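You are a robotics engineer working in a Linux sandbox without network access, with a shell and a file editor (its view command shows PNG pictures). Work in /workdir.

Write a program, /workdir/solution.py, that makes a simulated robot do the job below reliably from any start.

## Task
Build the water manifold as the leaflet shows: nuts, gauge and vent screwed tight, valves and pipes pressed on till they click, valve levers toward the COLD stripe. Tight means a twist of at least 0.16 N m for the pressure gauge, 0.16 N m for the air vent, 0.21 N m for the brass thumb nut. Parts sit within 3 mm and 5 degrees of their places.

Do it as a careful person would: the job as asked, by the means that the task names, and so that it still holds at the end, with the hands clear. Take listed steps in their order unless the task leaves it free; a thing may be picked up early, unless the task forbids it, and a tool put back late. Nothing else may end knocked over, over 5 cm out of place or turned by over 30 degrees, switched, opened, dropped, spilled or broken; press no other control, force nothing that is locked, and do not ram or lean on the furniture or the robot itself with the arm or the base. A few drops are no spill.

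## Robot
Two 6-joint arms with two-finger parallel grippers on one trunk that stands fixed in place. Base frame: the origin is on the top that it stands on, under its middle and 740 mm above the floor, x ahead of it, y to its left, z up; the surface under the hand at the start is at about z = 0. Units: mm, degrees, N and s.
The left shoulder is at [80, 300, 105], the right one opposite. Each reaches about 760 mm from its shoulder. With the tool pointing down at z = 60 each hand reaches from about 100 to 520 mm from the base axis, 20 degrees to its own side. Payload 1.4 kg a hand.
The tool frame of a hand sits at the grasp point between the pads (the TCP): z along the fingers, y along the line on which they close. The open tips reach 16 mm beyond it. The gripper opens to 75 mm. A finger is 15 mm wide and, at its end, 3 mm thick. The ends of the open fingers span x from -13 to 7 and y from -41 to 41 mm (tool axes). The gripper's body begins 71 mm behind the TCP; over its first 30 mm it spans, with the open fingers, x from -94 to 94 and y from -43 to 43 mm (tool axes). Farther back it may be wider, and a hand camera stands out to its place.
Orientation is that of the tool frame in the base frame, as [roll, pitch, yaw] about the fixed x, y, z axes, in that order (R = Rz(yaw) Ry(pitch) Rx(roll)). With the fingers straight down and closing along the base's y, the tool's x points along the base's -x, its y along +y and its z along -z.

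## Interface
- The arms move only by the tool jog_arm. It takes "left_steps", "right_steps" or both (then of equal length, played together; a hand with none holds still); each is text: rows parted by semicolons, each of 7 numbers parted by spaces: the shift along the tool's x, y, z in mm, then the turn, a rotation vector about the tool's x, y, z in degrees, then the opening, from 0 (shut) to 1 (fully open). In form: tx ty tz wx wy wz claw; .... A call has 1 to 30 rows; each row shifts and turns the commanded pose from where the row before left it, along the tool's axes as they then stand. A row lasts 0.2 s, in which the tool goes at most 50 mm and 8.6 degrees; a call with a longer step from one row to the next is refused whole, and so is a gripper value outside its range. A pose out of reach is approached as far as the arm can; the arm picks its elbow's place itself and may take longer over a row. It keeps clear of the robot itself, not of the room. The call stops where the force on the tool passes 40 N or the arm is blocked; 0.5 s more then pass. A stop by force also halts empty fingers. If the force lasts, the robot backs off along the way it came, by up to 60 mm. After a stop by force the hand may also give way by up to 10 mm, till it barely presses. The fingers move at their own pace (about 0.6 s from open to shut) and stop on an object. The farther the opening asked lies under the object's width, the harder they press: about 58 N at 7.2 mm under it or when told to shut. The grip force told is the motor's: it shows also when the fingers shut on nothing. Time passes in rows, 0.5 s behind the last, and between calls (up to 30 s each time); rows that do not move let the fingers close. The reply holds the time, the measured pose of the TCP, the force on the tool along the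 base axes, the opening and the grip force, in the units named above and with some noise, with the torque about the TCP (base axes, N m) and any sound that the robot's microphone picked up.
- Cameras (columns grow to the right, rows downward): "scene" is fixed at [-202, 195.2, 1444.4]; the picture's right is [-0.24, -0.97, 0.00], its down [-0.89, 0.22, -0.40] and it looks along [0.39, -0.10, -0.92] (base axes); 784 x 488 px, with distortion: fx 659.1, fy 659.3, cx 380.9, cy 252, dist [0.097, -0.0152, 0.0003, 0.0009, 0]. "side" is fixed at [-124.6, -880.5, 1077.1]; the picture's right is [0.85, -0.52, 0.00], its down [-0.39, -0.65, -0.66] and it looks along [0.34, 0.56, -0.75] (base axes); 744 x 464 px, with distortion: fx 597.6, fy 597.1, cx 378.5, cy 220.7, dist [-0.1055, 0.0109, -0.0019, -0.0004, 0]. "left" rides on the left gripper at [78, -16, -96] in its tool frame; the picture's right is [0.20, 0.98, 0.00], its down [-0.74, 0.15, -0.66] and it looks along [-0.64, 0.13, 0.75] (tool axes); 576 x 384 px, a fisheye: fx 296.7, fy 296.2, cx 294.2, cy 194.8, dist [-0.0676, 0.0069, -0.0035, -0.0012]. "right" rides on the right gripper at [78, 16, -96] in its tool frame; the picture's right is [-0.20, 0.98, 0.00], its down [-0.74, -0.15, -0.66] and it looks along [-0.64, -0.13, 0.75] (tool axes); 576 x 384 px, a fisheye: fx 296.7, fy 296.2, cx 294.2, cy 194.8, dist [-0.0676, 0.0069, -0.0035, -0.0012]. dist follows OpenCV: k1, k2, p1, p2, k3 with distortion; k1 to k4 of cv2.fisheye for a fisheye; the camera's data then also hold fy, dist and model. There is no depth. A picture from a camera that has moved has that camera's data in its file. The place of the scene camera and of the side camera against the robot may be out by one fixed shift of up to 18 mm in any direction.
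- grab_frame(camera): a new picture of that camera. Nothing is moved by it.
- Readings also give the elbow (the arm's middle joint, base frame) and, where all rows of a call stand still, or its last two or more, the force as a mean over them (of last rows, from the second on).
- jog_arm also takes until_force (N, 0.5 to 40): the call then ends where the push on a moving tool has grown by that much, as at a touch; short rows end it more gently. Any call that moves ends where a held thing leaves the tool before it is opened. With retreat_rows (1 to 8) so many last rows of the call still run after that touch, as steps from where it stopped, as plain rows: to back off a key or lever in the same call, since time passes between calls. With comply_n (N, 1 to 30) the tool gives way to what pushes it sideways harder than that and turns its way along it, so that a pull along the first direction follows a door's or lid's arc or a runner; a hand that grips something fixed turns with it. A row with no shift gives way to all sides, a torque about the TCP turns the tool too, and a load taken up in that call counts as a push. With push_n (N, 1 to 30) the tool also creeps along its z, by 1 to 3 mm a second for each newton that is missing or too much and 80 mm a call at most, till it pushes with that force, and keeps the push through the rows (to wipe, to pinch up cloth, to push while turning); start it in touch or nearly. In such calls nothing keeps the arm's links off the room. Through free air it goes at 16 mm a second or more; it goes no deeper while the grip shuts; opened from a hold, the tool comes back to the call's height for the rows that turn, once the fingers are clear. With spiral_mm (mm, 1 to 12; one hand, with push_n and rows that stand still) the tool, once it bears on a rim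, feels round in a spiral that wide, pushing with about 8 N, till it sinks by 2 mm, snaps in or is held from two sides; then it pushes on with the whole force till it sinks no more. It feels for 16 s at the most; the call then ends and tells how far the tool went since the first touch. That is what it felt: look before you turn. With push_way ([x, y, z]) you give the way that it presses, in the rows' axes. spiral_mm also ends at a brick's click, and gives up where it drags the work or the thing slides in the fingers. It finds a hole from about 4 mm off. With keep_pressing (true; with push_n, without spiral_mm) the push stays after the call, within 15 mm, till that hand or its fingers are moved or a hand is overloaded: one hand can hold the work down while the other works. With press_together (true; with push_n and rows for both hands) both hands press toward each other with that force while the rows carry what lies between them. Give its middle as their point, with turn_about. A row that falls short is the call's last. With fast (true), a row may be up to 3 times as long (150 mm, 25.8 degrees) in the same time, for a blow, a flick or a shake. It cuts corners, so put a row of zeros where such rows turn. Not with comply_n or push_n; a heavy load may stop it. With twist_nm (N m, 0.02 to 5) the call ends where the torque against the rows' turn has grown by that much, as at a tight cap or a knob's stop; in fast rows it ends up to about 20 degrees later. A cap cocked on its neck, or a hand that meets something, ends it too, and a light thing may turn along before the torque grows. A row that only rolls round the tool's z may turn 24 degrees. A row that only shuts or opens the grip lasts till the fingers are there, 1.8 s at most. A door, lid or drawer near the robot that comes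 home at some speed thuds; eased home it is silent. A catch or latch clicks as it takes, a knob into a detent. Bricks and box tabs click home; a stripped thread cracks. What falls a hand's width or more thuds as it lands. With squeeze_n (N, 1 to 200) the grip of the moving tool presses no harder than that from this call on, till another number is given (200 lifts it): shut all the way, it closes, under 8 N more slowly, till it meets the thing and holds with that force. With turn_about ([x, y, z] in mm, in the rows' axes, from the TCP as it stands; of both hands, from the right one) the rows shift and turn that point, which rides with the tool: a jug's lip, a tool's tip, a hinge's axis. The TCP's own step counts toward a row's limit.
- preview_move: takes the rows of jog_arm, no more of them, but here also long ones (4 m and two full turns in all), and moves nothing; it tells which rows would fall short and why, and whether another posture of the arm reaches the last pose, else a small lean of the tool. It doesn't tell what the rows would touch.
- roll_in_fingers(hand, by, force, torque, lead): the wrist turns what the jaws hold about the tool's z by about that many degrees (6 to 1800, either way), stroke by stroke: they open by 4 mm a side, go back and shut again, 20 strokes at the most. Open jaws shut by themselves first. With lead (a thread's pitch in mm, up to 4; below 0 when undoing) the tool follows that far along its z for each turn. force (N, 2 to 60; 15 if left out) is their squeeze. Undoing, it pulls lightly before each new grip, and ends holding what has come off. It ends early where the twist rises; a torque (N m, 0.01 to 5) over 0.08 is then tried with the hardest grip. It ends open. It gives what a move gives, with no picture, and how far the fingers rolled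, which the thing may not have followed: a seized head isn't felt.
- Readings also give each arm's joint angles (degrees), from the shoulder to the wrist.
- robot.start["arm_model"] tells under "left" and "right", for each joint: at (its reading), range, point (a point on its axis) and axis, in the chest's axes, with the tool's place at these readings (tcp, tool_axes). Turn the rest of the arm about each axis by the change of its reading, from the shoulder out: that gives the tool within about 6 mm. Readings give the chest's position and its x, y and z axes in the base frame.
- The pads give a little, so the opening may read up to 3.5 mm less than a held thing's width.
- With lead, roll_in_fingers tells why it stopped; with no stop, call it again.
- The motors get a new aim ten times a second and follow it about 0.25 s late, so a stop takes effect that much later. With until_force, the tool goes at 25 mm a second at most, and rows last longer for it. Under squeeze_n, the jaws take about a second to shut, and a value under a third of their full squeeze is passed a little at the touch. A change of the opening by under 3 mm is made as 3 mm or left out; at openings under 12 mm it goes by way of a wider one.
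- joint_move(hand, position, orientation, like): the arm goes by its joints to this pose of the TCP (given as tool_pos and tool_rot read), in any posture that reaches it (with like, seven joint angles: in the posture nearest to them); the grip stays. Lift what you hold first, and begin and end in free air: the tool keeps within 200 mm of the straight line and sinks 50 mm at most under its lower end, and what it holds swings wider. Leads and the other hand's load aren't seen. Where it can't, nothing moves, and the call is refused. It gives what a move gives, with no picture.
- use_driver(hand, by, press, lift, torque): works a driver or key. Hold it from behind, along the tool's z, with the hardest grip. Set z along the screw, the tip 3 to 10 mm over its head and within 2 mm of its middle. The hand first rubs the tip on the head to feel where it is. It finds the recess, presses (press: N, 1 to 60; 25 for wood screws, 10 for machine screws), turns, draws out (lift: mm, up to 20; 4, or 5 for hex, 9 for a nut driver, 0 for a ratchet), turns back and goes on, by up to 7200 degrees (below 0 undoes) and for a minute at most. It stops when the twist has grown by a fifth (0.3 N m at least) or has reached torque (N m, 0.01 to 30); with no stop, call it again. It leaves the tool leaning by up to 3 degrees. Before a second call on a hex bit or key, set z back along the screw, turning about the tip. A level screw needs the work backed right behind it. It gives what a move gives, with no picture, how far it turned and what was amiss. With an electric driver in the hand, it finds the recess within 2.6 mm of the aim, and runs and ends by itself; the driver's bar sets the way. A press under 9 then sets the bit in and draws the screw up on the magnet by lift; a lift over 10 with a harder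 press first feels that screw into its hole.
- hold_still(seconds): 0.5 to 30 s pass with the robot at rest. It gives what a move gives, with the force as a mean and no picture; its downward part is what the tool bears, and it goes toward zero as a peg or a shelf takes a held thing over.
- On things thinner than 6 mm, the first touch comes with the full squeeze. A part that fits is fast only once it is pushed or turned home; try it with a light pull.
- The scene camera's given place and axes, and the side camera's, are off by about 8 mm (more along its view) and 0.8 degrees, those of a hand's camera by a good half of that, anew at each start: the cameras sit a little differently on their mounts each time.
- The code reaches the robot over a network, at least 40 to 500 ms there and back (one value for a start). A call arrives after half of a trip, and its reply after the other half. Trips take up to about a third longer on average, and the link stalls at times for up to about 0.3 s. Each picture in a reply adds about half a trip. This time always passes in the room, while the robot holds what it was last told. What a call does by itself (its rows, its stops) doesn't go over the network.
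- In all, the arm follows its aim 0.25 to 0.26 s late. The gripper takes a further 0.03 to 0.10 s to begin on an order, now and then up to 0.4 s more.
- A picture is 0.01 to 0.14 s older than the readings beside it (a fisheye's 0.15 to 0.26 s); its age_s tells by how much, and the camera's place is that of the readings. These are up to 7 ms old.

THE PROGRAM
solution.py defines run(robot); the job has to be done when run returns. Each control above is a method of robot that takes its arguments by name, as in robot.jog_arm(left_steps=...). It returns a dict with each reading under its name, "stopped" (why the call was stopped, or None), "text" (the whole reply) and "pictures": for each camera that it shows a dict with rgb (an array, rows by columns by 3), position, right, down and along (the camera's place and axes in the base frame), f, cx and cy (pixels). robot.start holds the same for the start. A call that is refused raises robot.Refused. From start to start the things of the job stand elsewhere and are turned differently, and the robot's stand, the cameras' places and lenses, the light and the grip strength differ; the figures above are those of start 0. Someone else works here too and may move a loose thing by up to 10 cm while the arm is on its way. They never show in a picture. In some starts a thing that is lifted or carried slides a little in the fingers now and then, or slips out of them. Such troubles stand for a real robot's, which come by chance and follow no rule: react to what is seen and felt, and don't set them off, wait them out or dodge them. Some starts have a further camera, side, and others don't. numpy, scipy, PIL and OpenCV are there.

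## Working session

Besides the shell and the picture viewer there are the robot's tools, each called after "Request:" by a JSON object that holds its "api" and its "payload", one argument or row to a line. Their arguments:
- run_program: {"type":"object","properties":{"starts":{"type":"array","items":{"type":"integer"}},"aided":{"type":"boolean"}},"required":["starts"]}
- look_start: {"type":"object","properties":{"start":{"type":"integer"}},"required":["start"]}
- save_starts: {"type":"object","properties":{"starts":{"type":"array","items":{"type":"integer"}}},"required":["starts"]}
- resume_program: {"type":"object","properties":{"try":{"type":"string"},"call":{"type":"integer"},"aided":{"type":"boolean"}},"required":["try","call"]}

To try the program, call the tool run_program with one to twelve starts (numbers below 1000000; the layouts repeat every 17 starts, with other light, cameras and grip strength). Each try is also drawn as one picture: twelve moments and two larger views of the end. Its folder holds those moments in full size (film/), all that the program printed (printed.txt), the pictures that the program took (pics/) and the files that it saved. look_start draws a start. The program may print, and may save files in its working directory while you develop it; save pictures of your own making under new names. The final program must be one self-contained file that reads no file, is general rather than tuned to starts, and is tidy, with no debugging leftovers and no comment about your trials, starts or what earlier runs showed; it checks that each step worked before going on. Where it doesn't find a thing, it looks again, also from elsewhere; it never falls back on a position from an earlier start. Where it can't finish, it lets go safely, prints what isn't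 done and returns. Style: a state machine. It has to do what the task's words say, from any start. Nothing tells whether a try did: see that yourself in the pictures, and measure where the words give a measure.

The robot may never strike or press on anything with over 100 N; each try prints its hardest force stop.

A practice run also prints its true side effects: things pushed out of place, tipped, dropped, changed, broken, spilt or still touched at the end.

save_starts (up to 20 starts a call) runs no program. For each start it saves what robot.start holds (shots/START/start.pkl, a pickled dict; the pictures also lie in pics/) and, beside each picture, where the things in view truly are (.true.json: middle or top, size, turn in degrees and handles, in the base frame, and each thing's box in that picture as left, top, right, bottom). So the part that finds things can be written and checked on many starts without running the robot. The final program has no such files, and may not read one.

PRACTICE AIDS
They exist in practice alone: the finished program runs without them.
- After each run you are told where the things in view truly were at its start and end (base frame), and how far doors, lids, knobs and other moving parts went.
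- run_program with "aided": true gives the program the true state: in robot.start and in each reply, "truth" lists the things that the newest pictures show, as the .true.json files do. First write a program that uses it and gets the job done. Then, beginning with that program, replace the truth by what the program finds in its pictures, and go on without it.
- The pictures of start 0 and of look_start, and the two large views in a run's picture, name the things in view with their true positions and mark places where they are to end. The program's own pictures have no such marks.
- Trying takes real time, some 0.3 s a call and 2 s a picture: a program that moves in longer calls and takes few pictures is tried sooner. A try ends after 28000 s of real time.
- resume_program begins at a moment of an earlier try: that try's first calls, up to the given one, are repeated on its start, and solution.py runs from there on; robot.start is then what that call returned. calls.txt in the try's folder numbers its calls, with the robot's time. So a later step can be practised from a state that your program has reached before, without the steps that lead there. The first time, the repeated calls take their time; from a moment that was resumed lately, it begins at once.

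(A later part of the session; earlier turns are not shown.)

```bash
cd /workdir; awk -F'[][]' '$2>=1925' runs/023_start366/say.txt | cut -c1-200; cat src/04_parts.py
```

```text
[1925] CHECK 11:blue valve 
[1925]    #155 seat [('assembly', 0.49, 1284), ('blue bar', 0.27, 225)] [-0.4, 0.1, 0.4, -0.1, -0.2, -0.0]
[1925]    placed? fit 0.58 n83 share 0.71 vis 1.00 [0.2, -0.5, 1.0, 0.2, 0.4, -0.5] turned 0 fast True
[1925] PICK 19:blue pipe ([396.0, -254.4, 48.0], 0.65)
[1925]    route right grip 9  tilt 30 finish 8 onward 8
[1932]    anchor False
[1943]    #156 took q0.84 [391.1, -257.4, 48.0] width 14.4 F [-1.0, -0.9, -2.1]
[1943] CARRY 19:blue pipe 
[1943]    #157 feel 0.80 [-1.3, -0.2, -1.5] [0.0, -0.8, 0.1]
[1943] ENTER 19:blue pipe 
[1948]    #158 feel 0.78 [-0.0, -0.0, 0.0] [0.0, -0.0, 0.1]
[1948]    #158 seat [('assembly', 0.62, 363), ('blue valve', 0.6, 78)] [-1.1, -0.7, 2.1, -0.1, 0.0, 0.6]
[1954]    peck [0.3, 2.5, 17.3] tilt 30 F [2.6, 3.8, 5.3]
[1962]    peck [-0.4, 1.7, 4.6] tilt 29 F [3.2, 5.1, 3.3]
[1963]    pressed False [0.1, 0.7, -0.0]
[1968] CHECK 19:blue pipe 
[1968]    #159 seat [('assembly', 0.62, 474), ('blue valve', 0.47, 95)] [0.3, 0.5, 2.8, -0.1, 0.1, 0.8]
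[1968]    placed? fit 0.93 n77 share 0.92 vis 1.00 [0.4, -0.6, -0.5, 0.1, 0.3, 0.7] turned 0 fast False
[1968] FASTEN 19:blue pipe 
[1974]    anchor False
[1977]    #160 seat [('assembly', 0.55, 584), ('blue valve', 0.33, 61)] [-0.2, -0.0, 0.3, -0.1, -0.2, -0.2]
[1983]    exert 26 tool [307.3, 135.1, 175.2] F [0.8, -0.4, 24.1]
[1985]    ! ['thumb', 'bear_down', 'exert'] heard: snap
[1985]    exert 34 tool [308.2, 134.1, 173.3] F [-0.8, -0.2, 29.3]
[1986]    exert 0 tool [311.4, 131.8, 181.3] F [-1.6, 2.0, 1.4]
[1991]    thumbed True
[1991] CHECK 19:blue pipe 
[1992]    #161 seat [('assembly', 0.56, 797), ('blue valve', 0.28, 65)] [-0.1, 0.1, 0.2, -0.1, -0.2, -0.0]
[1992]    placed? fit 0.91 n39 share 0.87 vis 1.00 [-0.2, -0.1, -1.6, 0.1, -0.0, 0.4] turned 0 fast True
[1992] PICK 18:blue pipe ([390.7, -202.4, 48.0], 0.84)
[1992]    route right grip 8  tilt 20 finish 6 onward 6
[1997]    anchor False
[2008]    #162 took q0.81 [390.6, -202.4, 48.0] width 14.4 F [-0.4, -0.8, -1.7]
[2008] CARRY 18:blue pipe 
[2008]    #163 feel 0.74 [-1.0, -0.1, -0.3] [0.1, -0.6, -0.0]
[2008] ENTER 18:blue pipe 
[2012]    #164 feel 0.81 [0.1, -0.1, -0.1] [0.0, -0.3, 0.4]
[2012]    #164 seat [('assembly', 0.66, 656), ('blue valve', 0.72, 76)] [-0.6, -0.0, 1.9, -0.1, 0.0, 0.6]
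[2017]    peck [0.7, 0.1, 6.2] tilt 19 F [4.0, 5.3, 2.6]
[2019]    ! ['press', 'bear_down', 'exert'] heard: snap
[2019]    exert 22 tool [310.9, 68.0, 131.5] F [1.0, 0.9, 19.6]
[2021]    exert 0 tool [311.1, 71.3, 134.8] F [0.6, 0.8, -0.3]
[2021]    pressed True [-1.1, 1.6, -1.3]
[2025] CHECK 18:blue pipe 
[2025]    #165 seat [('assembly', 0.66, 736), ('blue valve', 0.63, 97)] [0.2, 0.9, 2.3, -0.1, 0.1, 0.8]
[2025]    placed? fit 0.96 n59 share 0.91 vis 1.00 [0.4, -0.3, -1.3, 0.2, 0.1, 0.7] turned 0 fast True
[2025] PICK 17:blue pipe ([390.1, -147.4, 48.0], 0.81)
[2025]    route right grip 8  tilt 20 finish 4 onward 4
[2037]    #166 took q0.77 [391.1, -147.8, 48.0] width 15.1 F [-0.8, -0.3, -2.4]
[2037] CARRY 17:blue pipe 
[2037]    #167 feel 0.86 [-0.3, -0.2, -0.6] [-0.3, -0.3, 0.8]
[2037] ENTER 17:blue pipe 
[2040]    #168 feel 0.83 [-0.1, -0.1, -0.0] [0.2, -0.0, -0.1]
[2040]    #168 seat [('assembly', 0.66, 731), ('blue valve', 0.68, 77)] [-0.5, 0.3, 0.4, -0.1, -0.0, 0.0]
[2045]    peck [0.6, 0.4, 7.9] tilt 19 F [3.1, 1.9, 1.4]
[2048]    ! ['press', 'bear_down', 'exert'] heard: snap
[2048]    exert 22 tool [308.1, 12.5, 132.1] F [1.1, 0.0, 20.1]
[2049]    exert 0 tool [308.8, 15.4, 134.7] F [3.1, 2.4, 2.6]
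[2049]    pressed True [-0.3, 0.7, -0.5]
[2054] CHECK 17:blue pipe 
[2054]    #169 seat [('assembly', 0.61, 843), ('blue valve', 0.56, 93)] [-0.1, 0.6, 0.4, -0.0, 0.0, 0.6]
[2054]    placed? fit 0.96 n52 share 0.94 vis 1.00 [0.4, 0.0, -1.0, 0.1, 0.1, 0.5] turned 0 fast True
[2054] PICK 16:red pipe ([440.6, -257.1, 48.0], 0.77)
[2054]    route right grip 9  tilt 30 finish 7 onward 7
[2066]    #170 took q0.86 [438.6, -258.3, 48.0] width 15.1 F [-1.7, -0.5, -1.3]
[2066] CARRY 16:red pipe 
[2066]    #171 feel 0.72 [-1.4, -0.3, -1.1] [-0.1, -0.5, 0.9]
[2066] ENTER 16:red pipe 
[2071]    #172 feel 0.70 [0.1, -0.2, -0.1] [0.1, 0.3, 0.2]
[2071]    #172 seat [('assembly', 0.68, 681), ('red valve', 0.57, 72)] [0.9, -1.7, 0.9, 0.0, -0.2, 0.1]
[2076]    peck [-1.9, 0.9, 6.5] tilt 30 F [1.7, 5.2, 2.4]
[2077]    pressed False [1.5, 0.3, 1.3]
[2081] CHECK 16:red pipe 
[2081]    #173 seat [('assembly', 0.64, 778), ('red valve', 0.4, 86)] [0.6, -0.4, 1.1, 0.1, -0.1, 0.4]
[2081]    placed? fit 0.79 n76 share 0.89 vis 1.00 [0.1, -0.1, 0.6, -0.3, 0.3, -0.1] turned 0 fast False
[2081] FASTEN 16:red pipe 
[2087]    anchor False
[2090]    #174 seat [('assembly', 0.6, 1083), ('red valve', 0.33, 64)] [-0.5, 0.4, -0.8, -0.2, -0.0, -0.1]
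[2097]    ! ['thumb', 'bear_down', 'exert'] heard: snap
[2097]    exert 26 tool [233.1, 139.6, 175.2] F [0.1, -0.9, 23.8]
[2098]    exert 0 tool [236.6, 135.6, 181.0] F [-0.3, 0.9, 5.6]
[2102]    thumbed True
[2102] CHECK 16:red pipe 
[2103]    #175 seat [('assembly', 0.61, 1184), ('red valve', 0.43, 54)] [-0.1, 0.5, -0.3, -0.3, -0.3, -0.3]
[2103]    placed? fit 0.70 n47 share 0.87 vis 1.00 [-0.0, -0.3, -0.4, 0.2, -0.0, 0.1] turned 0 fast True
[2103] PICK 15:red pipe ([438.2, -203.3, 48.0], 0.86)
[2103]    route right grip 8  tilt 20 finish 4 onward 4
[2108]    anchor False
[2119]    #176 took q0.82 [439.1, -202.1, 48.0] width 14.4 F [-0.9, -0.7, -1.9]
[2119] CARRY 15:red pipe 
[2119]    #177 feel 0.73 [-0.9, -0.2, -1.2] [0.1, 0.2, -0.1]
[2119] ENTER 15:red pipe 
[2124]    #178 feel 0.62 [0.4, -0.1, -0.5] [-0.2, -0.1, 0.7]
[2124]    #178 seat [('assembly', 0.66, 1004), ('red valve', 0.66, 81)] [0.0, 0.1, 0.9, -0.1, -0.1, 0.2]
[2131]    peck [-0.4, 0.5, 7.1] tilt 20 F [2.2, 3.4, 1.7]
[2134]    exert 22 tool [237.3, 72.5, 132.8] F [-0.4, -0.3, 18.6]
[2136]    exert 29 tool [235.9, 71.3, 126.6] F [0.9, 2.4, 26.4]
[2137]    ! ['press', 'bear_down', 'exert'] heard: snap
[2137]    exert 36 tool [235.7, 71.1, 125.0] F [-1.5, -1.3, 29.9]
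[2139]    exert 0 tool [236.3, 76.3, 134.1] F [-3.5, -5.5, -4.8]
[2139]    pressed True [-0.9, 0.8, -0.7]
[2143] CHECK 15:red pipe 
[2143]    #179 seat [('assembly', 0.61, 1222), ('red valve', 0.44, 94)] [0.4, 1.1, 0.8, -0.0, -0.1, -0.1]
[2143]    placed? fit 0.81 n58 share 0.90 vis 1.00 [-0.3, 0.8, 0.2, -0.4, -0.1, -0.6] turned 0 fast True
[2143] PICK 14:red pipe ([438.5, -147.1, 48.0], 0.82)
[2143]    route right grip 8  tilt 20 finish 4 onward 4
[2156]    #180 took q0.78 [439.4, -147.3, 48.0] width 14.6 F [-0.5, -0.4, -2.1]
[2156] CARRY 14:red pipe 
[2156]    #181 feel 0.72 [-1.0, -0.4, -1.9] [0.2, 0.2, 0.3]
[2156] ENTER 14:red pipe 
[2160]    #182 feel 0.59 [0.3, 0.1, -0.2] [-0.1, 0.1, 0.4]
[2160]    #182 seat [('assembly', 0.61, 1015), ('red valve', 0.55, 80)] [-0.1, 0.8, -0.5, -0.2, -0.1, 0.4]
[2165]    peck [0.4, 0.4, 5.6] tilt 21 F [0.1, 0.2, 0.6]
[2168]    exert 22 tool [233.1, 15.6, 129.0] F [-0.9, -0.2, 22.6]
[2169]    ! ['press', 'bear_down', 'exert'] heard: snap
[2169]    exert 29 tool [232.4, 15.1, 125.3] F [0.4, 1.3, 29.3]
[2171]    exert 0 tool [232.6, 19.5, 132.8] F [0.5, 1.5, 5.3]
[2171]    pressed True [-1.4, 0.9, -0.1]
[2175] CHECK 14:red pipe 
[2175]    #183 seat [('assembly', 0.57, 1272), ('red valve', 0.4, 97)] [0.4, 1.1, -0.1, 0.0, -0.1, 0.5]
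[2175]    placed? fit 0.83 n53 share 0.90 vis 1.00 [-0.2, 0.9, 0.1, -0.3, -0.2, -0.6] turned 0 fast True
[2175] FINISH 14:red pipe 
[2180] The manifold is built.
[2180] END cpu 151 MB 205 pics 183


# ------------------------------------------------------------------------------------- parts

ALONG_X, ALONG_Y = turn("y", 90), turn("x", -90)
PLATE_TOP, BAR_TOP, SADDLE_X, BAR_Y, SADDLE_FLOOR, STUD_TOP = 6.0, 41.8, 128.0, 37.5, 16.0, 67.0
STUB_XS, NIPPLE_X = (-84.0, -28.0, 28.0), 84.0
FINGER_SECTIONS = ((16, 5.0, 5.8, -4.0, 0.0, 2.8), (12.5, 8.5, 5.6, -9.6, 0.2, 3.8),
                   (-8.4, 10.3, 5.4, -27.7, 0.8, 7.5), (-21.2, 6.0, 5.6, -39.7, 1.8, 12.3),
                   (-48, 6.1, 5.5, -63.9, 3.5, 23.8), (-62, 8.0, 7.5, -70.0, 3.5, 45.0))


def finger_corners(opening, s):
    """The four corners of each section of one finger, in the tool's frame."""
    return np.array([[(front, s * (opening / 2 + inner), z), (edge, s * (opening / 2 + outer), z),
                      (back, s * (opening / 2 + inner + 2), z), (back, s * (opening / 2 + inner), z)]
                     for z, front, edge, back, inner, outer in FINGER_SECTIONS])


@functools.cache
def gripper_solids(opening):
    solids = [box((-94, 2), (-48, 48), (-100, -60), BLACK, traced=False)]
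    for s in (-1, 1):
        solids += [Solid(np.vstack(pair), BLACK, traced=k < 4)
                   for k, pair in enumerate(itertools.pairwise(finger_corners(opening, s)))]
    return solids


ARM_SOLIDS = [[box(*spans, BLACK, traced=False)] for spans in (
    ((-45, 65), (-45, 45), (-100, 45)), ((-45, 45), (-48, 48), (-45, 305)), ((-100, 40), (-45, 45), (-40, 285)),
    ((-45, 45), (-50, 50), (-40, 110)), ((-100, 5), (-50, 50), (-190, -50)), ((0, 100), (-40, 40), (-125, -85)))]
STAND = [drum(125, (0, 40), BLACK, shift(-5), 12, traced=False),
         *(box((5, 105), (s * 195, s * 405), (0, 8), BLACK, traced=False) for s in (-1, 1)),
         *(drum(110, (0, 150), BLACK, shift(60, s * 300), 12, traced=False) for s in (-1, 1))]


def arm_bodies(side, q):
    """Rough boxes round the links of an arm, to know what it hides in a picture."""
    frames = link_frames(side, q)
    return list(zip([*ARM_SOLIDS, gripper_solids(75)], frames[:4] + 3 * frames[6:]))


def either_way(*tilts):
    return sorted({s * tilt for s in (-1, 1) for tilt in tilts})


def grips(point, spins, tilts, width, depth=6.0, cost=0.0, frame=np.eye(4)):
    """Grips round a point of a part, from above its z axis or tilted about the closing line.

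    The point lies between the pads by the given depth beyond the TCP; with no depth, the lowest
    corner of the fingertips is level with it.
    """
    spin, tilt = grid(spins, tilts).T
    poses = shift(*point) @ frame @ turn("z", spin) @ turn("y", 180 - tilt) @ shift(1.0, 0.0, -(depth or 12))
    if depth is None:
        poses[:, 2, 3] += point[2] - apply(poses, finger_corners(width, 1).reshape(-1, 3))[..., 2].min(1)
    return [(T, width, cost) for T in poses]


class Kind:
    """A sort of part: its shape, the ways it can lie and be gripped, and the turns that don't matter.

    A rest is its pose when it lies at the table's origin, and a lean one in which it is propped up.
    Marks are the places of its colours by which it is first noticed. A stop is a pose in which it
    may be let go on the table, with the rest that it then comes to. After a half turn about its flip
    axis a part looks much the same, but need not fit that way, so it is kept the way round that it came.
    """

    def __init__(self, name, solids, rests, marks, holds=(), spins=1, flip=None, yaw_step=15, leans=(),
                 stops=None, weight=0.9):
        self.name, self.solids, self.marks, self.weight = name, solids, marks, weight
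        self.rests, self.plain_rests = [*rests, *leans], len(rests)
        self.stops = stops or [(rest, rest) for rest in rests[:2]]
        self.round, self.yaw_step = spins > 2, yaw_step
        corners = np.vstack([solid.points for solid in solids])
        self.middle = (corners.min(0) + corners.max(0)) / 2
        self.top, self.radius = corners[:, 2].max(), norm(corners - self.middle).max()
        self.symmetries = turn("z", np.arange(spins) * 360 / spins)
        self.over = shift(*self.middle * UP) @ turn(flip, 180) @ shift(*-self.middle * UP) if flip else None
        self.likenesses = np.concatenate([self.symmetries, self.symmetries @ self.over]) if flip else self.symmetries
        self.grips, self.widths, self.grip_costs = (np.array([hold[k] for hold in holds]) for k in range(3))
        self.skin = Skin(solids, np.clip(self.radius / 11, 2.2, 5.0))
        self.hull = thinned(np.vstack([corners, self.skin.points]), 9.0)

    def resting(self, T):
        """The plain rest on the table that is nearest to a pose, and whether it is close to it."""
        spun = T @ turn("z", heading(T[2, :2]) + 180) if self.round and abs(T[2, 2]) < 0.97 else T
        poses, rests = spun @ self.likenesses, np.array(self.rests[:self.plain_rests])
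        leans = angle_between(poses[:, None, 2, :3], rests[:, 2, :3])
        i, j = np.unravel_index(leans.argmin(), leans.shape)
        middle = apply(T, self.middle)
        level = turned_about(middle, swing(poses[i, :3, :3] @ rests[j, 2, :3], UP)) @ T
        drop = middle[2] - apply(rests[j], self.middle)[2]
        return shift(z=-drop) @ level, leans[i, j] < 7 and abs(drop) < 3.5


def end_to_end(length, cost):
    """Grips on both ends of a round part that lies on its side."""
    return grips((0, 0, length / 2), (90, 270), (0,), length, 10, cost, turn("y", -90))


def lying(height, middle, roll=0.0):
    """The rest of a part whose z axis lies level, along the table's x."""
    return shift(z=height) @ turn("x", roll) @ ALONG_X @ shift(z=-middle)


def on_table(solids, T):
    """The pose raised or lowered until the solids just touch the table."""
    return shift(z=-min(apply(T, solid.points)[:, 2].min() for solid in solids)) @ T


def plate_kind():
    """The plate's x runs toward the inlets and its y toward the HOT stripe."""
    solids = [box((-169.5, 169.5), (-77.8, 77.8), (5, 6), GREY),
              box((-95, 95), (59.1, 75), (6, 6.3), RED),
              box((-95, 95), (-75, -59.1), (6, 6.3), BLUE)]
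    for x in (-SADDLE_X, SADDLE_X):
        def prism(section):
            return Solid([(x + dx, y, z) for dx in (-10.9, 10.9) for y, z in section], BLACK)

        block = (23.6, SADDLE_FLOOR), (23.6, 36), (19.6, 40)
        post = (51.4, SADDLE_FLOOR), (51.4, 36), (55.5, 40), (61.8, 40), (61.8, SADDLE_FLOOR)
        solids += [box((x - 10.9, x + 10.9), (-61.8, 61.8), (6, SADDLE_FLOOR), BLACK),
                   prism([(s * y, z) for s in (-1, 1) for y, z in block]),
                   drum(8, (40, STUD_TOP), GREY, shift(x))]
        for s in (-1, 1):
            solids.append(prism([(s * y, z) for y, z in post]))
            solids += [box((x + k * 12, x + k * 15.8), (s * 56.3, s * 61.8), (30, 49.7), BLACK)
                       for k in (-1, 1)]
    marks = [(colour, (x, y, 6)) for colour, y in ((RED, 67), (BLUE, -67)) for x in (-50, -25, 0, 25, 50)]
    return Kind("plate", solids, [np.eye(4)], marks, yaw_step=4)


def bar_kind(colour):
    axis = shift(z=15.2) @ ALONG_X
    solids = [box((-145.3, 145.3), (-12.4, 12.4), (2.6, 27.3), WOOD, traced=False),
              box((-145.3, 145.3), (-12.4, 12.4), (27.3, 27.8), GREY),
              drum(24.3, (-153.9, -145.3), BRASS, axis, 6), drum(24.3, (145.3, 151.2), BRASS, axis, 6),
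              drum(18.2, (151.2, 172.3), COPPER, axis), drum(11.6, (34.6, 43), BRASS, shift(NIPPLE_X))]
    solids += [box((s * 104.1, s * 115.8), (-14.9, 14.9), (0, 30.3), colour) for s in (-1, 1)]
    solids += [drum(22.6, (27.8, 34.6), BRASS, shift(x), 6, 30) for x in (*STUB_XS, NIPPLE_X)]
    for x in STUB_XS:
        solids += [drum(15.7, (34.6, 52.6), COPPER, shift(x)), drum((15.7, 13), (52.6, 54), COPPER, shift(x)),
                   drum(8.4, (54, 54.2), BLACK, shift(x))]
    holds = [hold for x, cost in ((4, 0), (-22, 3), (30, 3), (-50, 10), (56, 10))
             for hold in grips((x, 0, 14), (0, 180), range(-30, 31, 10), 25, cost=cost)]
    holds += [hold for s in (-1, 1) for hold in grips((0, 3 * s, 15.2), (0, 180), (-20, 0, 20), 25, 12, 6,
                                                     turn("x", -90 * s))]
    rests = [on_table(solids, turn("x", roll)) for roll in (0, -90, 90)]
    stops = [(on_table(solids, turn("x", roll)), rests[0]) for roll in (0, -32, 32)]
    return Kind(f"{NAMES[colour]} bar", solids, rests, [(colour, (x, 0, 25)) for x in (-110, 110)],
                holds, 1, "z", 3, stops=stops, weight=5.3)


def clamp_kind():
    solids = [box((-10.95, 10.95), (-60.8, 60.8), (0, 11.7), BLACK)]
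    places = ((0, 0), (-14, 4), (14, 4), (-30, 16), (30, 16))
    holds = [hold for y, cost in places for hold in grips((0, y, 2.5), (90,), range(-40, 41, 10), 22, None, cost)]
    holds += [hold for y, cost in places
              for hold in grips((-1, y, 5.85), (90, 270), (-30, -15, 0, 15, 30), 12, 16, cost, turn("y", -90))]
    rests = [np.eye(4), shift(z=11) @ ALONG_X @ shift(z=-6)]
    leans = [on_table(solids, turn("x", lean)) for lean in (-30, -14, 14, 30)]
    stops = [(rests[0], rests[0]), (on_table(solids, turn("y", 47)), shift(-4))]
    return Kind("clamp", solids, rests, [(BLACK, (0, 0, 6))], holds, 2, "y", 6, leans, stops)


def nut_kind():
    solids = [drum(27.2, (0.1, 13.9), BRASS), drum(7.5, (-0.1, 14.1), BLACK, traced=False)]
    holds = grips((0, 0, 3.5), (0,), either_way(0, 5, 10, 20, 30, 40), 28, None)
    holds += grips((0, 0, 7), (0,), either_way(55, 60), 28, 10, 4) + end_to_end(14, 6)
    return Kind("nut", solids, [np.eye(4), lying(14, 7)], [(BRASS, (0, 0, 7))], holds, 24, "y",
                stops=[(np.eye(4), np.eye(4))])


def gauge_kind():
    solids = [drum(21.5, (0, 14.6), BRASS), drum(39.2, (14.6, 34.6), BLACK, traced=0.3),
              drum(36.3, (34.6, 34.8), GREY)]
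    holds = grips((0, 0, 26), (0,), range(-60, 61, 5), 40, 8)
    holds += grips((0, 0, 24), (0,), either_way(75, 90), 40, 8, 2)
    holds += grips((0, 0, 21), (0,), either_way(120, 130, 140, 150), 40, 9, 2)
    holds += end_to_end(35, 6)
    rests = [np.eye(4), lying(20, 24), shift(z=35) @ turn("y", 180)]
    return Kind("gauge", solids, rests, [(GREY, (0, 0, 35)), (BRASS, (0, 0, 7)), (BLACK, (0, 0, 24))], holds, 24,
                leans=[on_table(solids, turn("y", 58))])


def vent_kind():
    solids = [drum(20.8, (0, 15.2), BRASS), drum(29.4, (15.2, 43.6), BRASS),
              drum((29.4, 26.8), (43.6, 44.8), BRASS), drum(10.2, (44.8, 54.4), RED)]
    holds = grips((0, 0, 36), (0,), range(-60, 61, 5), 30, 7)
    holds += grips((0, 0, 30), (0,), either_way(75, 90, 105, 120, 135), 30)
    holds += [hold for z in (21, 30, 39) for hold in grips((0, 0, z), (0,), either_way(75, 90, 105), 30, 11, 8)]
    holds += end_to_end(54, 6)
    leans = [shift(z=19) @ turn("y", lean) @ shift(z=-28) for lean in (70, 105)]
    return Kind("vent", solids, [np.eye(4), lying(15, 28)], [(BRASS, (0, 0, 26))], holds, 24, leans=leans)


def valve_kind(colour):
    """A valve's lever lies toward its -y, where the camera is to see it. It comes lying with its x up."""
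    solids = [drum(24.4, (0.7, 55.3), BRASS), drum(25.2, (2.4, 7.2), colour), drum(25.2, (48.8, 53.6), colour),
              drum(15, (0.6, 55.4), WOOD, traced=False), drum(9.7, (-19, -12), BRASS, shift(z=28) @ ALONG_Y, 12),
              Solid([(s * x, y, 28 + k * z) for s in (-1, 1) for k in (-1, 1) for y in (-24.2, -18.9)
                     for x, z in ((6, 13), (3.3, 15.7))], colour)]
    holds = [hold for spin, cost in ((90, 0), (70, 1), (110, 1))
             for hold in grips((0, 0, 44), (spin,), range(-30, 31, 10), 25, 4, cost)]
    holds += grips((0, -6.2, 36), (0, 180), range(-30, 31, 10), 37.5, cost=2)
    for roll in (-15, 15):
        for z, tilts in ((36, (*range(30, 61, 5), 75, 90)), (20, (105, 120, 135, 150))):
            holds += grips((0, 0, z), (0, 180), either_way(*tilts), 38.5, 8.5, 2, turn("z", roll) @ shift(y=-6.6))
        for tilts, depth, cost in (((0, 15, 28, 36, 44), 12, 4), ((42, 47, 51), 17, 12)):
            holds += grips((0, 0, 28), (90, 270), either_way(*tilts), 56, depth, cost,
                           turn("z", roll) @ turn("y", 6 * roll))
    over = turned_about((0, 0, 28), (0, 180, 0))
    rests = [np.eye(4), lying(12.5, 28, 15) @ over]
    return Kind(f"{NAMES[colour]} valve", solids, rests, [(BRASS, (0, 0, 28))], holds, 1, "y",
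                stops=[(rest, rest) for rest in (*rests, over)])


@functools.cache
def rack_kind(holes):
    """The rack with pipes in these holes."""
    pipes = [drum(15.7, (38, 87), colour, shift(x, y)) for colour, x, y in holes]
    return Kind("rack", RACK_WOOD + pipes, [np.eye(4)], [(colour, (x, y, 65)) for colour, x, y in holes[:3]],
                yaw_step=5)


def pipe_kind(colour):
    holds = [hold for z in (48, 62) for hold in grips((0, 0, z), (0,), range(-60, 61, 10), 16, 4)]
    holds += grips((0, 0, 48), (0,), either_way(50, 60, 75, 90), 16, 9, 2)
    return Kind(f"{NAMES[colour]} pipe", [drum(15.7, (0.1, 79.9), colour)], [np.eye(4), lying(8, 40)],
                [(colour, (0, 0, 40))], holds, 24, "y", 10, weight=0.1)


NAMES = {RED: "red", BLUE: "blue"}
RACK_HOLES = tuple((colour, x, y) for colour, y in ((RED, 24), (BLUE, -24)) for x in (-55, 0, 55))
RACK_WOOD = [box((-82, 155), (-48, 76), (0, 8), WOOD, traced=False),
             box((-81, 81), (-45, 45), (8, 38), WOOD, traced=False),
             *(drum(12, (8, 22), WOOD, shift(125, y), 8, traced=False) for y in (-16, 44))]
PLATE, CLAMP, NUT, GAUGE, VENT = plate_kind(), clamp_kind(), nut_kind(), gauge_kind(), vent_kind()
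BARS, VALVES, PIPES = ({colour: make(colour) for colour in NAMES} for make in (bar_kind, valve_kind, pipe_kind))
SMALL_KINDS = [CLAMP, NUT, GAUGE, VENT, *VALVES.values()]
```

```bash
cd /workdir; cat tools/tr.py; cat src/03_vision.py
```

```text
import pickle,glob,sys,numpy as np,cv2
from S import *
np.set_printoptions(precision=2,suppress=True,linewidth=190)
def load(n,f='trace'): return pickle.load(open(glob.glob(f'/workdir/runs/{n}')[0]+f'/{f}.pkl','rb'))
def extra(e): return [l for l in (e['text'] or '').split('\n') if l and not l.startswith(('left_','right_','chest','time_s')) and 'joints allow' not in l]
def save(name,rgb): cv2.imwrite(f'/workdir/v/{name}.png',np.ascontiguousarray(rgb[...,::-1]))
def sheet(name,ims,cols=2,s=1.0,labels=None):
    ims=[cv2.resize(i,None,fx=s,fy=s,interpolation=cv2.INTER_CUBIC if s>1 else cv2.INTER_AREA) for i in ims]
    H=max(i.shape[0] for i in ims); W=max(i.shape[1] for i in ims); out=np.zeros((-(-len(ims)//cols)*H,cols*W,3),np.uint8)
    for k,i in enumerate(ims):
        y,x=k//cols*H,k%cols*W; out[y:y+i.shape[0],x:x+i.shape[1]]=i
        if labels is not None:
            for c,w in(((0,0,0),3),((255,255,0),1)): cv2.putText(out,str(labels[k]),(x+3,y+14),0,.45,c,w)
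    save(name,out)
def gam(im): return (255*(im/255.)**.75).astype(np.uint8)
def over(v,bodies,s=2,crop=None,others=()):
    im=cv2.resize(gam(v.rgb),None,fx=s,fy=s,interpolation=cv2.INTER_CUBIC)
    for solids,T in bodies:
        o=trace(v,solids,T,others,2.)
        for p in v.project(apply(T,o.points)):
            x,y=((p+.5)*s-.5).round().astype(int); im[max(y-(s>2),0):y+1,max(x-(s>2),0):x+1]=(0,255,0)
    return im if crop is None else im[max(0,int(crop[1]*s)):int(crop[3]*s),max(0,int(crop[0]*s)):int(crop[2]*s)]
import json
def truth(n): return json.load(open(f'/workdir/shots/{n%17}/pics/000_scene.true.json'))['things']
def start(n): return pickle.load(open(f'/workdir/shots/{n}/start.pkl','rb'))
PAL=np.array([[150,110,60],[190,190,190],[20,20,20],[255,0,0],[0,60,255],[255,220,0],[255,120,0]],np.float32)
def clsimg(v): return (v.chances/255.@PAL).clip(0,255).astype(np.uint8)
def ortho(v,im,z=0,step=1):
    P=map_places()[::step,::step]; uv=v.project(np.dstack([P,np.full(P.shape[:2],z)])); o=sample(im,uv); o[~v.inside(uv,0)]=0
    return o[::-1,::-1]
def vw(e,dz=0):
    tool=shift(z=dz)@e['tool']; v=View(e['pic'],tool@e['mount'],e['tone']); v.cover=[(gripper_solids(round(e['width'])),tool)]; return v
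def desc(s):
    T=s.fit.pose; return f"{s.kind.name} {apply(T,s.kind.middle).round(1).tolist()} tilt {angle_between(T[:3,2],UP):.0f} sh {s.share:.2f} fit {s.fit.score:.2f}"


# ------------------------------------------------------------------------------------ vision

WOOD, GREY, BLACK, RED, BLUE, BRASS, COPPER = range(7)


def sigmoid(x):
    return 1 / (1 + np.exp(np.clip(-x, -30, 30)))


def wood_tone(pictures):
    """The table's tint and brightness, against which all colours are judged. It is warmer than the greys in view."""
    small = [cv2.GaussianBlur(rgb, (0, 0), 1.5)[::4, ::4].reshape(-1, 3) for rgb in pictures]
    r, g, b = np.log(np.vstack(small).astype(np.float32) + 4).T
    warmth = 0.5 * (r - g) - 0.86 * (b - g)
    warmth -= np.percentile(warmth[g > 3.3], 10)
    wood = (g > 3.9) & (warmth > 0.09) & (warmth < 0.42)
    return np.median(np.c_[r - g, b - g, g][wood if wood.any() else slice(None)], 0)


def classify(rgb, tone):
    """For each pixel, how likely each of the seven colours is."""
    r, g, b = np.moveaxis(np.log(cv2.GaussianBlur(rgb.astype(np.float32), (0, 0), 0.6) + 4), -1, 0)
    u, v, light = r - g - tone[0], b - g - tone[1], g - tone[2]
    cool, hue = -0.5 * u + 0.86 * v, np.degrees(np.arctan2(-v, u))
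    warm = sigmoid((np.maximum(np.maximum(u, -v), 0.75 * (u - v)) - 0.25) / 0.04)
    red, brass = sigmoid((26 - hue) / 4), sigmoid((hue - 63) / 3)
    blue = (1 - warm) * sigmoid((cool - 0.52) / 0.06)
    dark = sigmoid((-0.5 - light) / 0.1)
    rest = 1 - warm - blue
    neutral = rest * sigmoid((cool - 0.1 + 0.05 * dark) / 0.025)
    return np.stack([rest - neutral, neutral * (1 - dark), neutral * dark, warm * red, blue,
                     warm * brass, warm * (1 - red) * (1 - brass)], -1)


def sample(image, uv):
    """Bilinear values of an image at a two-dimensional array of pixel places."""
    uv = uv.astype(np.float32)
    return cv2.remap(image, uv[..., 0], uv[..., 1], cv2.INTER_LINEAR,
                     borderMode=cv2.BORDER_REPLICATE)


def given_pose(picture):
    u, _, v = np.linalg.svd(np.array([picture[k] for k in ("right", "down", "along")]).T)
    T = shift(*picture["position"])
    T[:3, :3] = u @ v
    return T


class View:
    """A picture with its lens, its pose and the bodies that hide things in it."""

    def __init__(self, picture, pose, tone):
        self.rgb, self.pose, self.tone, self.cover = picture["rgb"], pose, tone, []
        self.focal = np.array([picture["f"], picture.get("fy", picture["f"])])
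        self.centre = np.array([picture["cx"], picture["cy"]])
        self.fisheye = picture.get("model") == "fisheye"
        self.dist = np.array(picture.get("dist", [0] * 5), float)
        self.set_colours(classify(self.rgb, tone))

    def set_colours(self, chances):
        self.chances = (255 * chances + 0.5).clip(0, 255).astype(np.uint8)
        self.layers = [np.ascontiguousarray(c) for c in np.split(self.chances, [4], -1)]

    @property
    def eye(self):
        return self.pose[:3, 3]

    def pixel(self, X):
        """Pixel places of points in the camera's frame."""
        x, y, z, k = X[..., 0], X[..., 1], X[..., 2], self.dist
        if self.fisheye:
            r = np.hypot(x, y) + 1e-9
            t = np.arctan2(r, z)
            s = np.minimum(t * t, 2.0)
            gain = t * (1 + s * (k[0] + s * (k[1] + s * (k[2] + s * k[3])))) / r
            return np.stack([x * gain, y * gain], -1) * self.focal + self.centre
        x, y = x / np.maximum(z, 1e-3), y / np.maximum(z, 1e-3)
        s = np.minimum(x * x + y * y, 2.0)
        gain = 1 + s * (k[0] + s * (k[1] + s * k[4]))
        return np.stack([x * gain + 2 * k[2] * x * y + k[3] * (s + 2 * x * x),
                         y * gain + 2 * k[3] * x * y + k[2] * (s + 2 * y * y)],
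                        -1) * self.focal + self.centre

    def project(self, points):
        return self.pixel(apply(inv(self.pose), points))

    def rays(self, uv):
        """World directions through pixel places."""
        m, k = (np.asarray(uv, float) - self.centre) / self.focal, self.dist
        if self.fisheye:
            t = d = norm(m)[..., None] + 1e-9
            for _ in range(8):
                s = np.minimum(t * t, 2.0)
                t = d / (1 + s * (k[0] + s * (k[1] + s * (k[2] + s * k[3]))))
            X = np.concatenate([m / d * np.sin(t), np.cos(t)], -1)
        else:
            X = np.concatenate([m, np.ones_like(m[..., :1])], -1)
            for _ in range(12):
                X[..., :2] += (uv - self.pixel(X)) / self.focal
        return unit(X) @ self.pose[:3, :3].T

    def on_level(self, uv, z):
        d = self.rays(uv)
        return self.eye + d * ((z - self.eye[2]) / np.minimum(d[..., 2], -0.02))[..., None]

    def inside(self, uv, pad=3):
        height, width = self.rgb.shape[:2]
        ok = ((uv > pad) & (uv < np.array([width, height]) - 1 - pad)).all(-1)
        return ok & (norm(uv - self.centre) < 281 - pad) if self.fisheye else ok

    def colours(self, uv):
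        return np.concatenate([sample(layer, uv) for layer in self.layers], -1) / np.float32(255)

    def mask(self, bodies, grow=0):
        """The pixels that some bodies cover."""
        out = np.zeros(self.rgb.shape[:2], np.uint8)
        for solids, T in bodies:
            seen = inv(self.pose) @ T
            for solid in solids:
                for piece in solid.pieces:
                    X = apply(seen, piece)
                    X = X[X[:, 2] > 0.1 * norm(X)]
                    if len(X) > 2:
                        corners = cv2.convexHull(self.pixel(X).round().astype(np.int32))
                        cv2.fillConvexPoly(out, corners, 1)
        return cv2.dilate(out, np.ones((2 * grow + 1,) * 2, np.uint8)) > 0

    def edges(self, uv, outline, reach):
        """How far along its normal each outline point's edge lies, and how clear that edge is."""
        normal, rows = outline.normal, np.arange(len(uv))
        stride, width = max(1.0, reach / 10), 3
        half = int(np.ceil(reach / stride))
        along = (np.arange(-half - width, half + width) + 0.5) * stride
        chance = self.colours(uv[:, None] + normal[:, None] * along[:, None])
        inner = chance[rows, :, outline.inner]
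        outer = np.where(outline.outer[:, None] < 0, 1 - inner,
                         0.7 * chance[rows, :, outline.outer] + 0.3 * (1 - inner))
        total = np.pad(np.cumsum(inner - outer, 1), ((0, 0), (1, 0)))
        step = (2 * total[:, width:-width] - total[:, :-2 * width] - total[:, 2 * width:]) / (2 * width)
        offsets = np.arange(-half, half + 1) * stride
        best = np.argmax(step * np.exp(-0.5 * (offsets / reach) ** 2), 1)
        offset, clarity = offsets[best], np.clip(step[rows, best], 0, 1)
        if stride > 1:
            return offset, clarity
        along = offset[:, None] + np.arange(-3.5, 3.6, 0.5)
        shade = sample(self.rgb, uv[:, None] + normal[:, None] * along[..., None]).astype(float)
        change = shade[:, -5:].mean(1) - shade[:, :5].mean(1)
        profile = (shade * unit(change)[:, None]).sum(2)
        slope = profile[:, 3:] - profile[:, :-3]
        j = 2 + np.argmax(slope[:, 2:-2], 1)
        before, peak, after = slope[rows, j - 1], slope[rows, j], slope[rows, j + 1]
        fine = np.clip(0.5 * (before - after) / np.minimum(before - 2 * peak + after, -1e-6), -1, 1)
        contrast = norm(change) ** 2
        return offset + (j + fine) * 0.5 - 2.75, clarity * contrast / (contrast + 225)


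class Solid:
    """A convex piece of one colour. Its edges count toward a fit's score as much as it is traced."""

    def __init__(self, points, colour, traced=True):
        hull = ConvexHull(points)
        P = self.points = hull.points
        self.colour, self.traced = colour, traced
        _, first, face = np.unique(np.round(hull.equations, 4) + 0.0, axis=0,
                                   return_index=True, return_inverse=True)
        self.planes, self.triangles = hull.equations[first], P[hull.simplices]
        self.normals = hull.equations[:, :3]
        edges = np.array([(*np.delete(hull.simplices[i], k), face[i], face[j])
                          for i, near in enumerate(hull.neighbors) for k, j in enumerate(near)
                          if face[i] < face[j]])
        self.ends, self.faces = edges[:, :2], edges[:, 2:]
        self.middle = (P.min(0) + P.max(0)) / 2
        self.radius = norm(P - self.middle).max()
        self.pieces = self.cut(40.0)

    def placed(self, T):
        return Solid(apply(T, self.points), self.colour, self.traced)

    def cut(self, length):
        """The corners of slices no longer than the given length."""
        axis = np.ptp(self.points, axis=0).argmax()
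        low, high = self.points[:, axis].min(), self.points[:, axis].max()
        count = int(np.ceil((high - low) / length))
        if count == 1:
            return [self.points]
        a, b = self.points[self.ends[:, 0]], self.points[self.ends[:, 1]]
        span = (b - a)[:, axis] + 1e-9
        pieces = []
        for start, end in itertools.pairwise(np.linspace(low, high, count + 1)):
            t = np.clip((np.array([[start], [end]]) - a[:, axis]) / span, 0, 1)
            P = (a + (b - a) * t[..., None]).reshape(-1, 3)
            P = P[(P[:, axis] > start - 1e-3) & (P[:, axis] < end + 1e-3)]
            pieces.append(np.unique(P.round(2), axis=0))
        return pieces


def box(x, y, z, colour, traced=True):
    return Solid(grid(x, y, z), colour, traced)


def drum(width, z, colour, at=np.eye(4), sides=20, phase=0.0, traced=True):
    """A cylinder along z, or a cone if two widths are given."""
    widths = np.broadcast_to(width, 2) * (1.008 if sides > 8 else 1.0)
    points = np.vstack([ring(w / 2, level, sides, phase=phase) for w, level in zip(widths, z)])
    return Solid(apply(at, points), colour, traced)


class Skin:
    """Points spread evenly over the outside of some solids, with their normals and colours."""

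    WAYS = unit([way for way in grid(*[range(-2, 3)] * 3) if np.abs(way).max() == 2])

    def __init__(self, solids, spacing):
        chance, found = np.random.default_rng(0), []
        for solid in solids:
            a, b, c = np.moveaxis(solid.triangles, 1, 0)
            areas = np.cumsum(norm(np.cross(b - a, c - a))) / 2 / spacing ** 2
            weight = 2.0 if solid.colour in (GREY, WOOD) and areas[-1] > 300 else 1.0
            k = np.searchsorted(areas, np.arange(0.5, areas[-1], weight ** 3))
            shares = chance.dirichlet(np.ones(3), len(k))
            P, N = (solid.triangles[k] * shares[..., None]).sum(1), solid.normals[k]
            outside = np.all([((P + out * N) @ s.planes[:, :3].T + s.planes[:, 3]).max(1) > 0
                              for s in solids for out in (0.05, 0.6)], 0)
            if solid.colour != WOOD:
                found.append(np.c_[P, N, np.full((len(k), 2), (solid.colour, weight ** 3 * spacing ** 2))][outside])
        found = np.vstack(found)
        self.points, self.normals, self.areas = found[:, :3], found[:, 3:6], found[:, 7]
        self.colours, self.solids = found[:, 6].astype(int), solids

    @functools.cache
    def exposed(self, way):
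        """Which points the solids themselves do not hide from one of the ways."""
        eye = 2000 * self.WAYS[way]
        hidden = cast([(self.solids, np.eye(4))], eye, unit(self.points - eye))[0] < norm(self.points - eye) - 1
        return ~hidden | (self.normals @ self.WAYS[way] < 0.05)


def cast(bodies, eye, rays):
    """Depth, colour and body number of what each ray hits first."""
    depth, colour, owner = np.full(len(rays), 1e9), np.full(len(rays), -1), np.full(len(rays), -1)
    for number, (solids, T) in enumerate(bodies):
        origin, d = (eye - T[:3, 3]) @ T[:3, :3], rays @ T[:3, :3]
        middles = np.array([s.middle for s in solids]) - origin
        spare = norm(middles) ** 2 - np.array([s.radius for s in solids]) ** 2
        near = (middles @ d.T > np.sqrt(np.maximum(spare, 0))[:, None]) | (spare < 0)[:, None]
        for k in np.flatnonzero(near.any(1)):
            planes, i = solids[k].planes, np.flatnonzero(near[k])
            slope = planes[:, :3] @ d[i].T
            t = -(planes[:, :3] @ origin + planes[:, 3])[:, None] / np.where(
                np.abs(slope) < 1e-12, 1e-12, slope)
            leaving = slope > -1e-12
            enter, leave = np.where(leaving, -1e9, t).max(0), np.where(leaving, t, 1e9).min(0)
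            hit = (enter < leave) & (enter > 0) & (enter < depth[i])
            depth[i[hit]], colour[i[hit]], owner[i[hit]] = enter[hit], solids[k].colour, number
    return depth, colour, owner


@dataclass
class Outline:
    """Points of a body where two colours meet in a view, with their normals in the picture."""
    points: np.ndarray
    normal: np.ndarray
    inner: np.ndarray
    outer: np.ndarray
    weight: np.ndarray


def trace(view, solids, T, others, spacing):
    seen = inv(view.pose) @ T
    eye = inv(seen)[:3, 3]
    ends, owner = [], []
    for k, solid in enumerate(solids):
        if solid.traced:
            front = (solid.planes[:, :3] @ eye + solid.planes[:, 3] > 0)[solid.faces]
            ends.append(solid.points[solid.ends[front[:, 0] != front[:, 1]]])
            owner += [k] * len(ends[-1])
    a, b = np.moveaxis(np.vstack(ends), 1, 0)
    counts = np.radians(angle_between(a - eye, b - eye)) * view.focal[0] / spacing
    starts = np.r_[0, np.cumsum(counts)]
    marks = np.arange(0.5, starts[-1])
    edge = np.searchsorted(starts, marks) - 1
    P = a[edge] + (b - a)[edge] * ((marks - starts[edge]) / counts[edge])[:, None]
    X = apply(seen, P)
    uv = view.pixel(X)
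    ok = view.inside(uv) & (X[:, 2] > 5)
    P, uv, depth, along, owner = P[ok], uv[ok], norm(X[ok]), (b - a)[edge[ok]], np.array(owner, int)[edge[ok]]
    out = unit(np.cross(P - eye, along))
    out *= np.sign(((P - np.array([s.middle for s in solids])[owner]) * out).sum(1))[:, None]
    normal = unit((view.pixel(apply(seen, P + along * 1e-3)) - uv)[:, ::-1] * [1, -1])
    normal *= np.sign(((view.pixel(apply(seen, P + out * 0.1)) - uv) * normal).sum(1))[:, None]
    pixel_size = (depth / view.focal[0])[:, None]
    rays = unit(np.vstack([P + out * pixel_size * k - eye for k in (-0.15, -1.6, 0.9, 2.2)]))
    hits = cast([(solids, T), *view.cover, *others], view.eye, rays @ T[:3, :3].T)
    far, colour, body = (h.reshape(4, -1) for h in hits)
    inner, weight = (np.array([getattr(s, name) for s in solids])[owner] for name in ("colour", "traced"))
    rimmed = (inner == GREY) & (colour[2] == BLACK) & (colour[3] < 0) & (body[2] == 0)
    ok = ((body[0] == 0) & (far[0] > depth - 4) & (colour[0] == inner) & (colour[1] == inner)
          & (colour[2] != inner) & ((colour[3] == colour[2]) | rimmed))
    return Outline(P[ok], normal[ok], inner[ok], colour[3][ok], weight[ok] * 1.0)


def outline_slopes(view, T, outline):
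    """Pixel places of an outline, and how its points move along their normals with the pose."""
    seen = inv(view.pose) @ T
    X = apply(seen, outline.points)
    uv = view.pixel(X)
    G = np.stack([((view.pixel(X + 0.01 * seen[:3, k]) - uv) * outline.normal).sum(1) * 100
                  for k in range(3)], 1)
    return uv, np.c_[G, np.radians(np.cross(outline.points, G))]


@dataclass
class Fit:
    """A fitted pose, what the picture tells about it, and the share of edges that were found."""
    pose: np.ndarray
    information: np.ndarray
    score: float = 0.0
    count: int = 0


def belief(T, place, angle, axes=np.eye(4)):
    """The information matrix of spreads that are given along the axes of another pose."""
    R = np.kron(np.eye(2), axes[:3, :3].T @ T[:3, :3])
    spreads = np.r_[np.broadcast_to(place, 3), np.broadcast_to(angle, 3)]
    return R.T @ np.diag(spreads ** -2.0) @ R


def fit(view, solids, T, prior, others=(), reaches=(8, 4, 2), anchor=None):
    """Moves a body from pose T until its outline lies on the picture's edges."""
    anchor = T if anchor is None else anchor
    for reach in reaches:
        outline = trace(view, solids, T, others, 4.5 if reach > 5 else 3.0)
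        if len(outline.points) < 8:
            return Fit(T, np.zeros((6, 6)))
        for _ in range(2):
            uv, J = outline_slopes(view, T, outline)
            offset, clarity = view.edges(uv, outline, reach)
            clarity, x, away = clarity * (clarity > 0.15), np.zeros(6), untwist(inv(anchor) @ T)
            for scale in reach * np.array([0.6, 0.4, 0.25, 0.25]):
                weight = clarity / ((1 + ((offset - J @ x) / scale) ** 2) * max(1.0, scale)) ** 2
                information = (J.T * weight) @ J
                x = np.linalg.solve(information + prior, J.T @ (weight * offset) - prior @ away)
            T = T @ twist(x)
    found = np.minimum(2 * clarity, 1) * np.exp(-0.5 * ((offset - J @ x) / 0.9) ** 2)
    return Fit(T, information, float(np.average(found, weights=outline.weight)), len(found))
```

```bash
cd /workdir; for d in runs/0*; do n=$(grep -c "truth .*valve" $d/say.txt 2>/dev/null); [ "$n" -gt 0 ] 2>/dev/null && echo -n "$(basename $d):$n "; done; echo; ls runs | cut -c1-3 | uniq -c | tr '\n' ' '; du -sh runs; df -h /workdir | tail -1
```

```text
012_start13:2 013_start51:5 013_start53:4 013_start58:4 013_start64:4 015_start70:2 015_start72:10 015_start78:8 015_start82:5 015_start84:7 016_start85:6 016_start86:6 016_start88:2 016_start89:6 016_start90:6 016_start91:6 016_start92:6 016_start93:6 016_start94:6 016_start95:7 016_start96:6 018_start100:6 018_start102:6 018_start104:6 018_start106:6 018_start120:6 018_start126:6 018_start128:6 018_start156:6 018_start97:6 018_start98:6 018_start99:6 020_start300:21 020_start301:2 020_start302:9 020_start303:13 020_start304:13 020_start305:5 020_start306:8 020_start307:8 020_start308:13 020_start309:9 020_start310:9 020_start311:11 021_start320:10 021_start322:1 021_start323:10 021_start324:12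 021_start326:1 021_start327:20 021_start328:19 021_start330:1 021_start331:8 
      1 002       1 003       1 004      12 005       1 006       4 007       3 008       2 009      12 010       3 011       4 012      12 013       3 014      12 015      12 016       7 017      12 018      12 019      12 020      12 021      12 022      12 023 9.6G	runs
/dev/vda        252G   13G   69G  16% /
```

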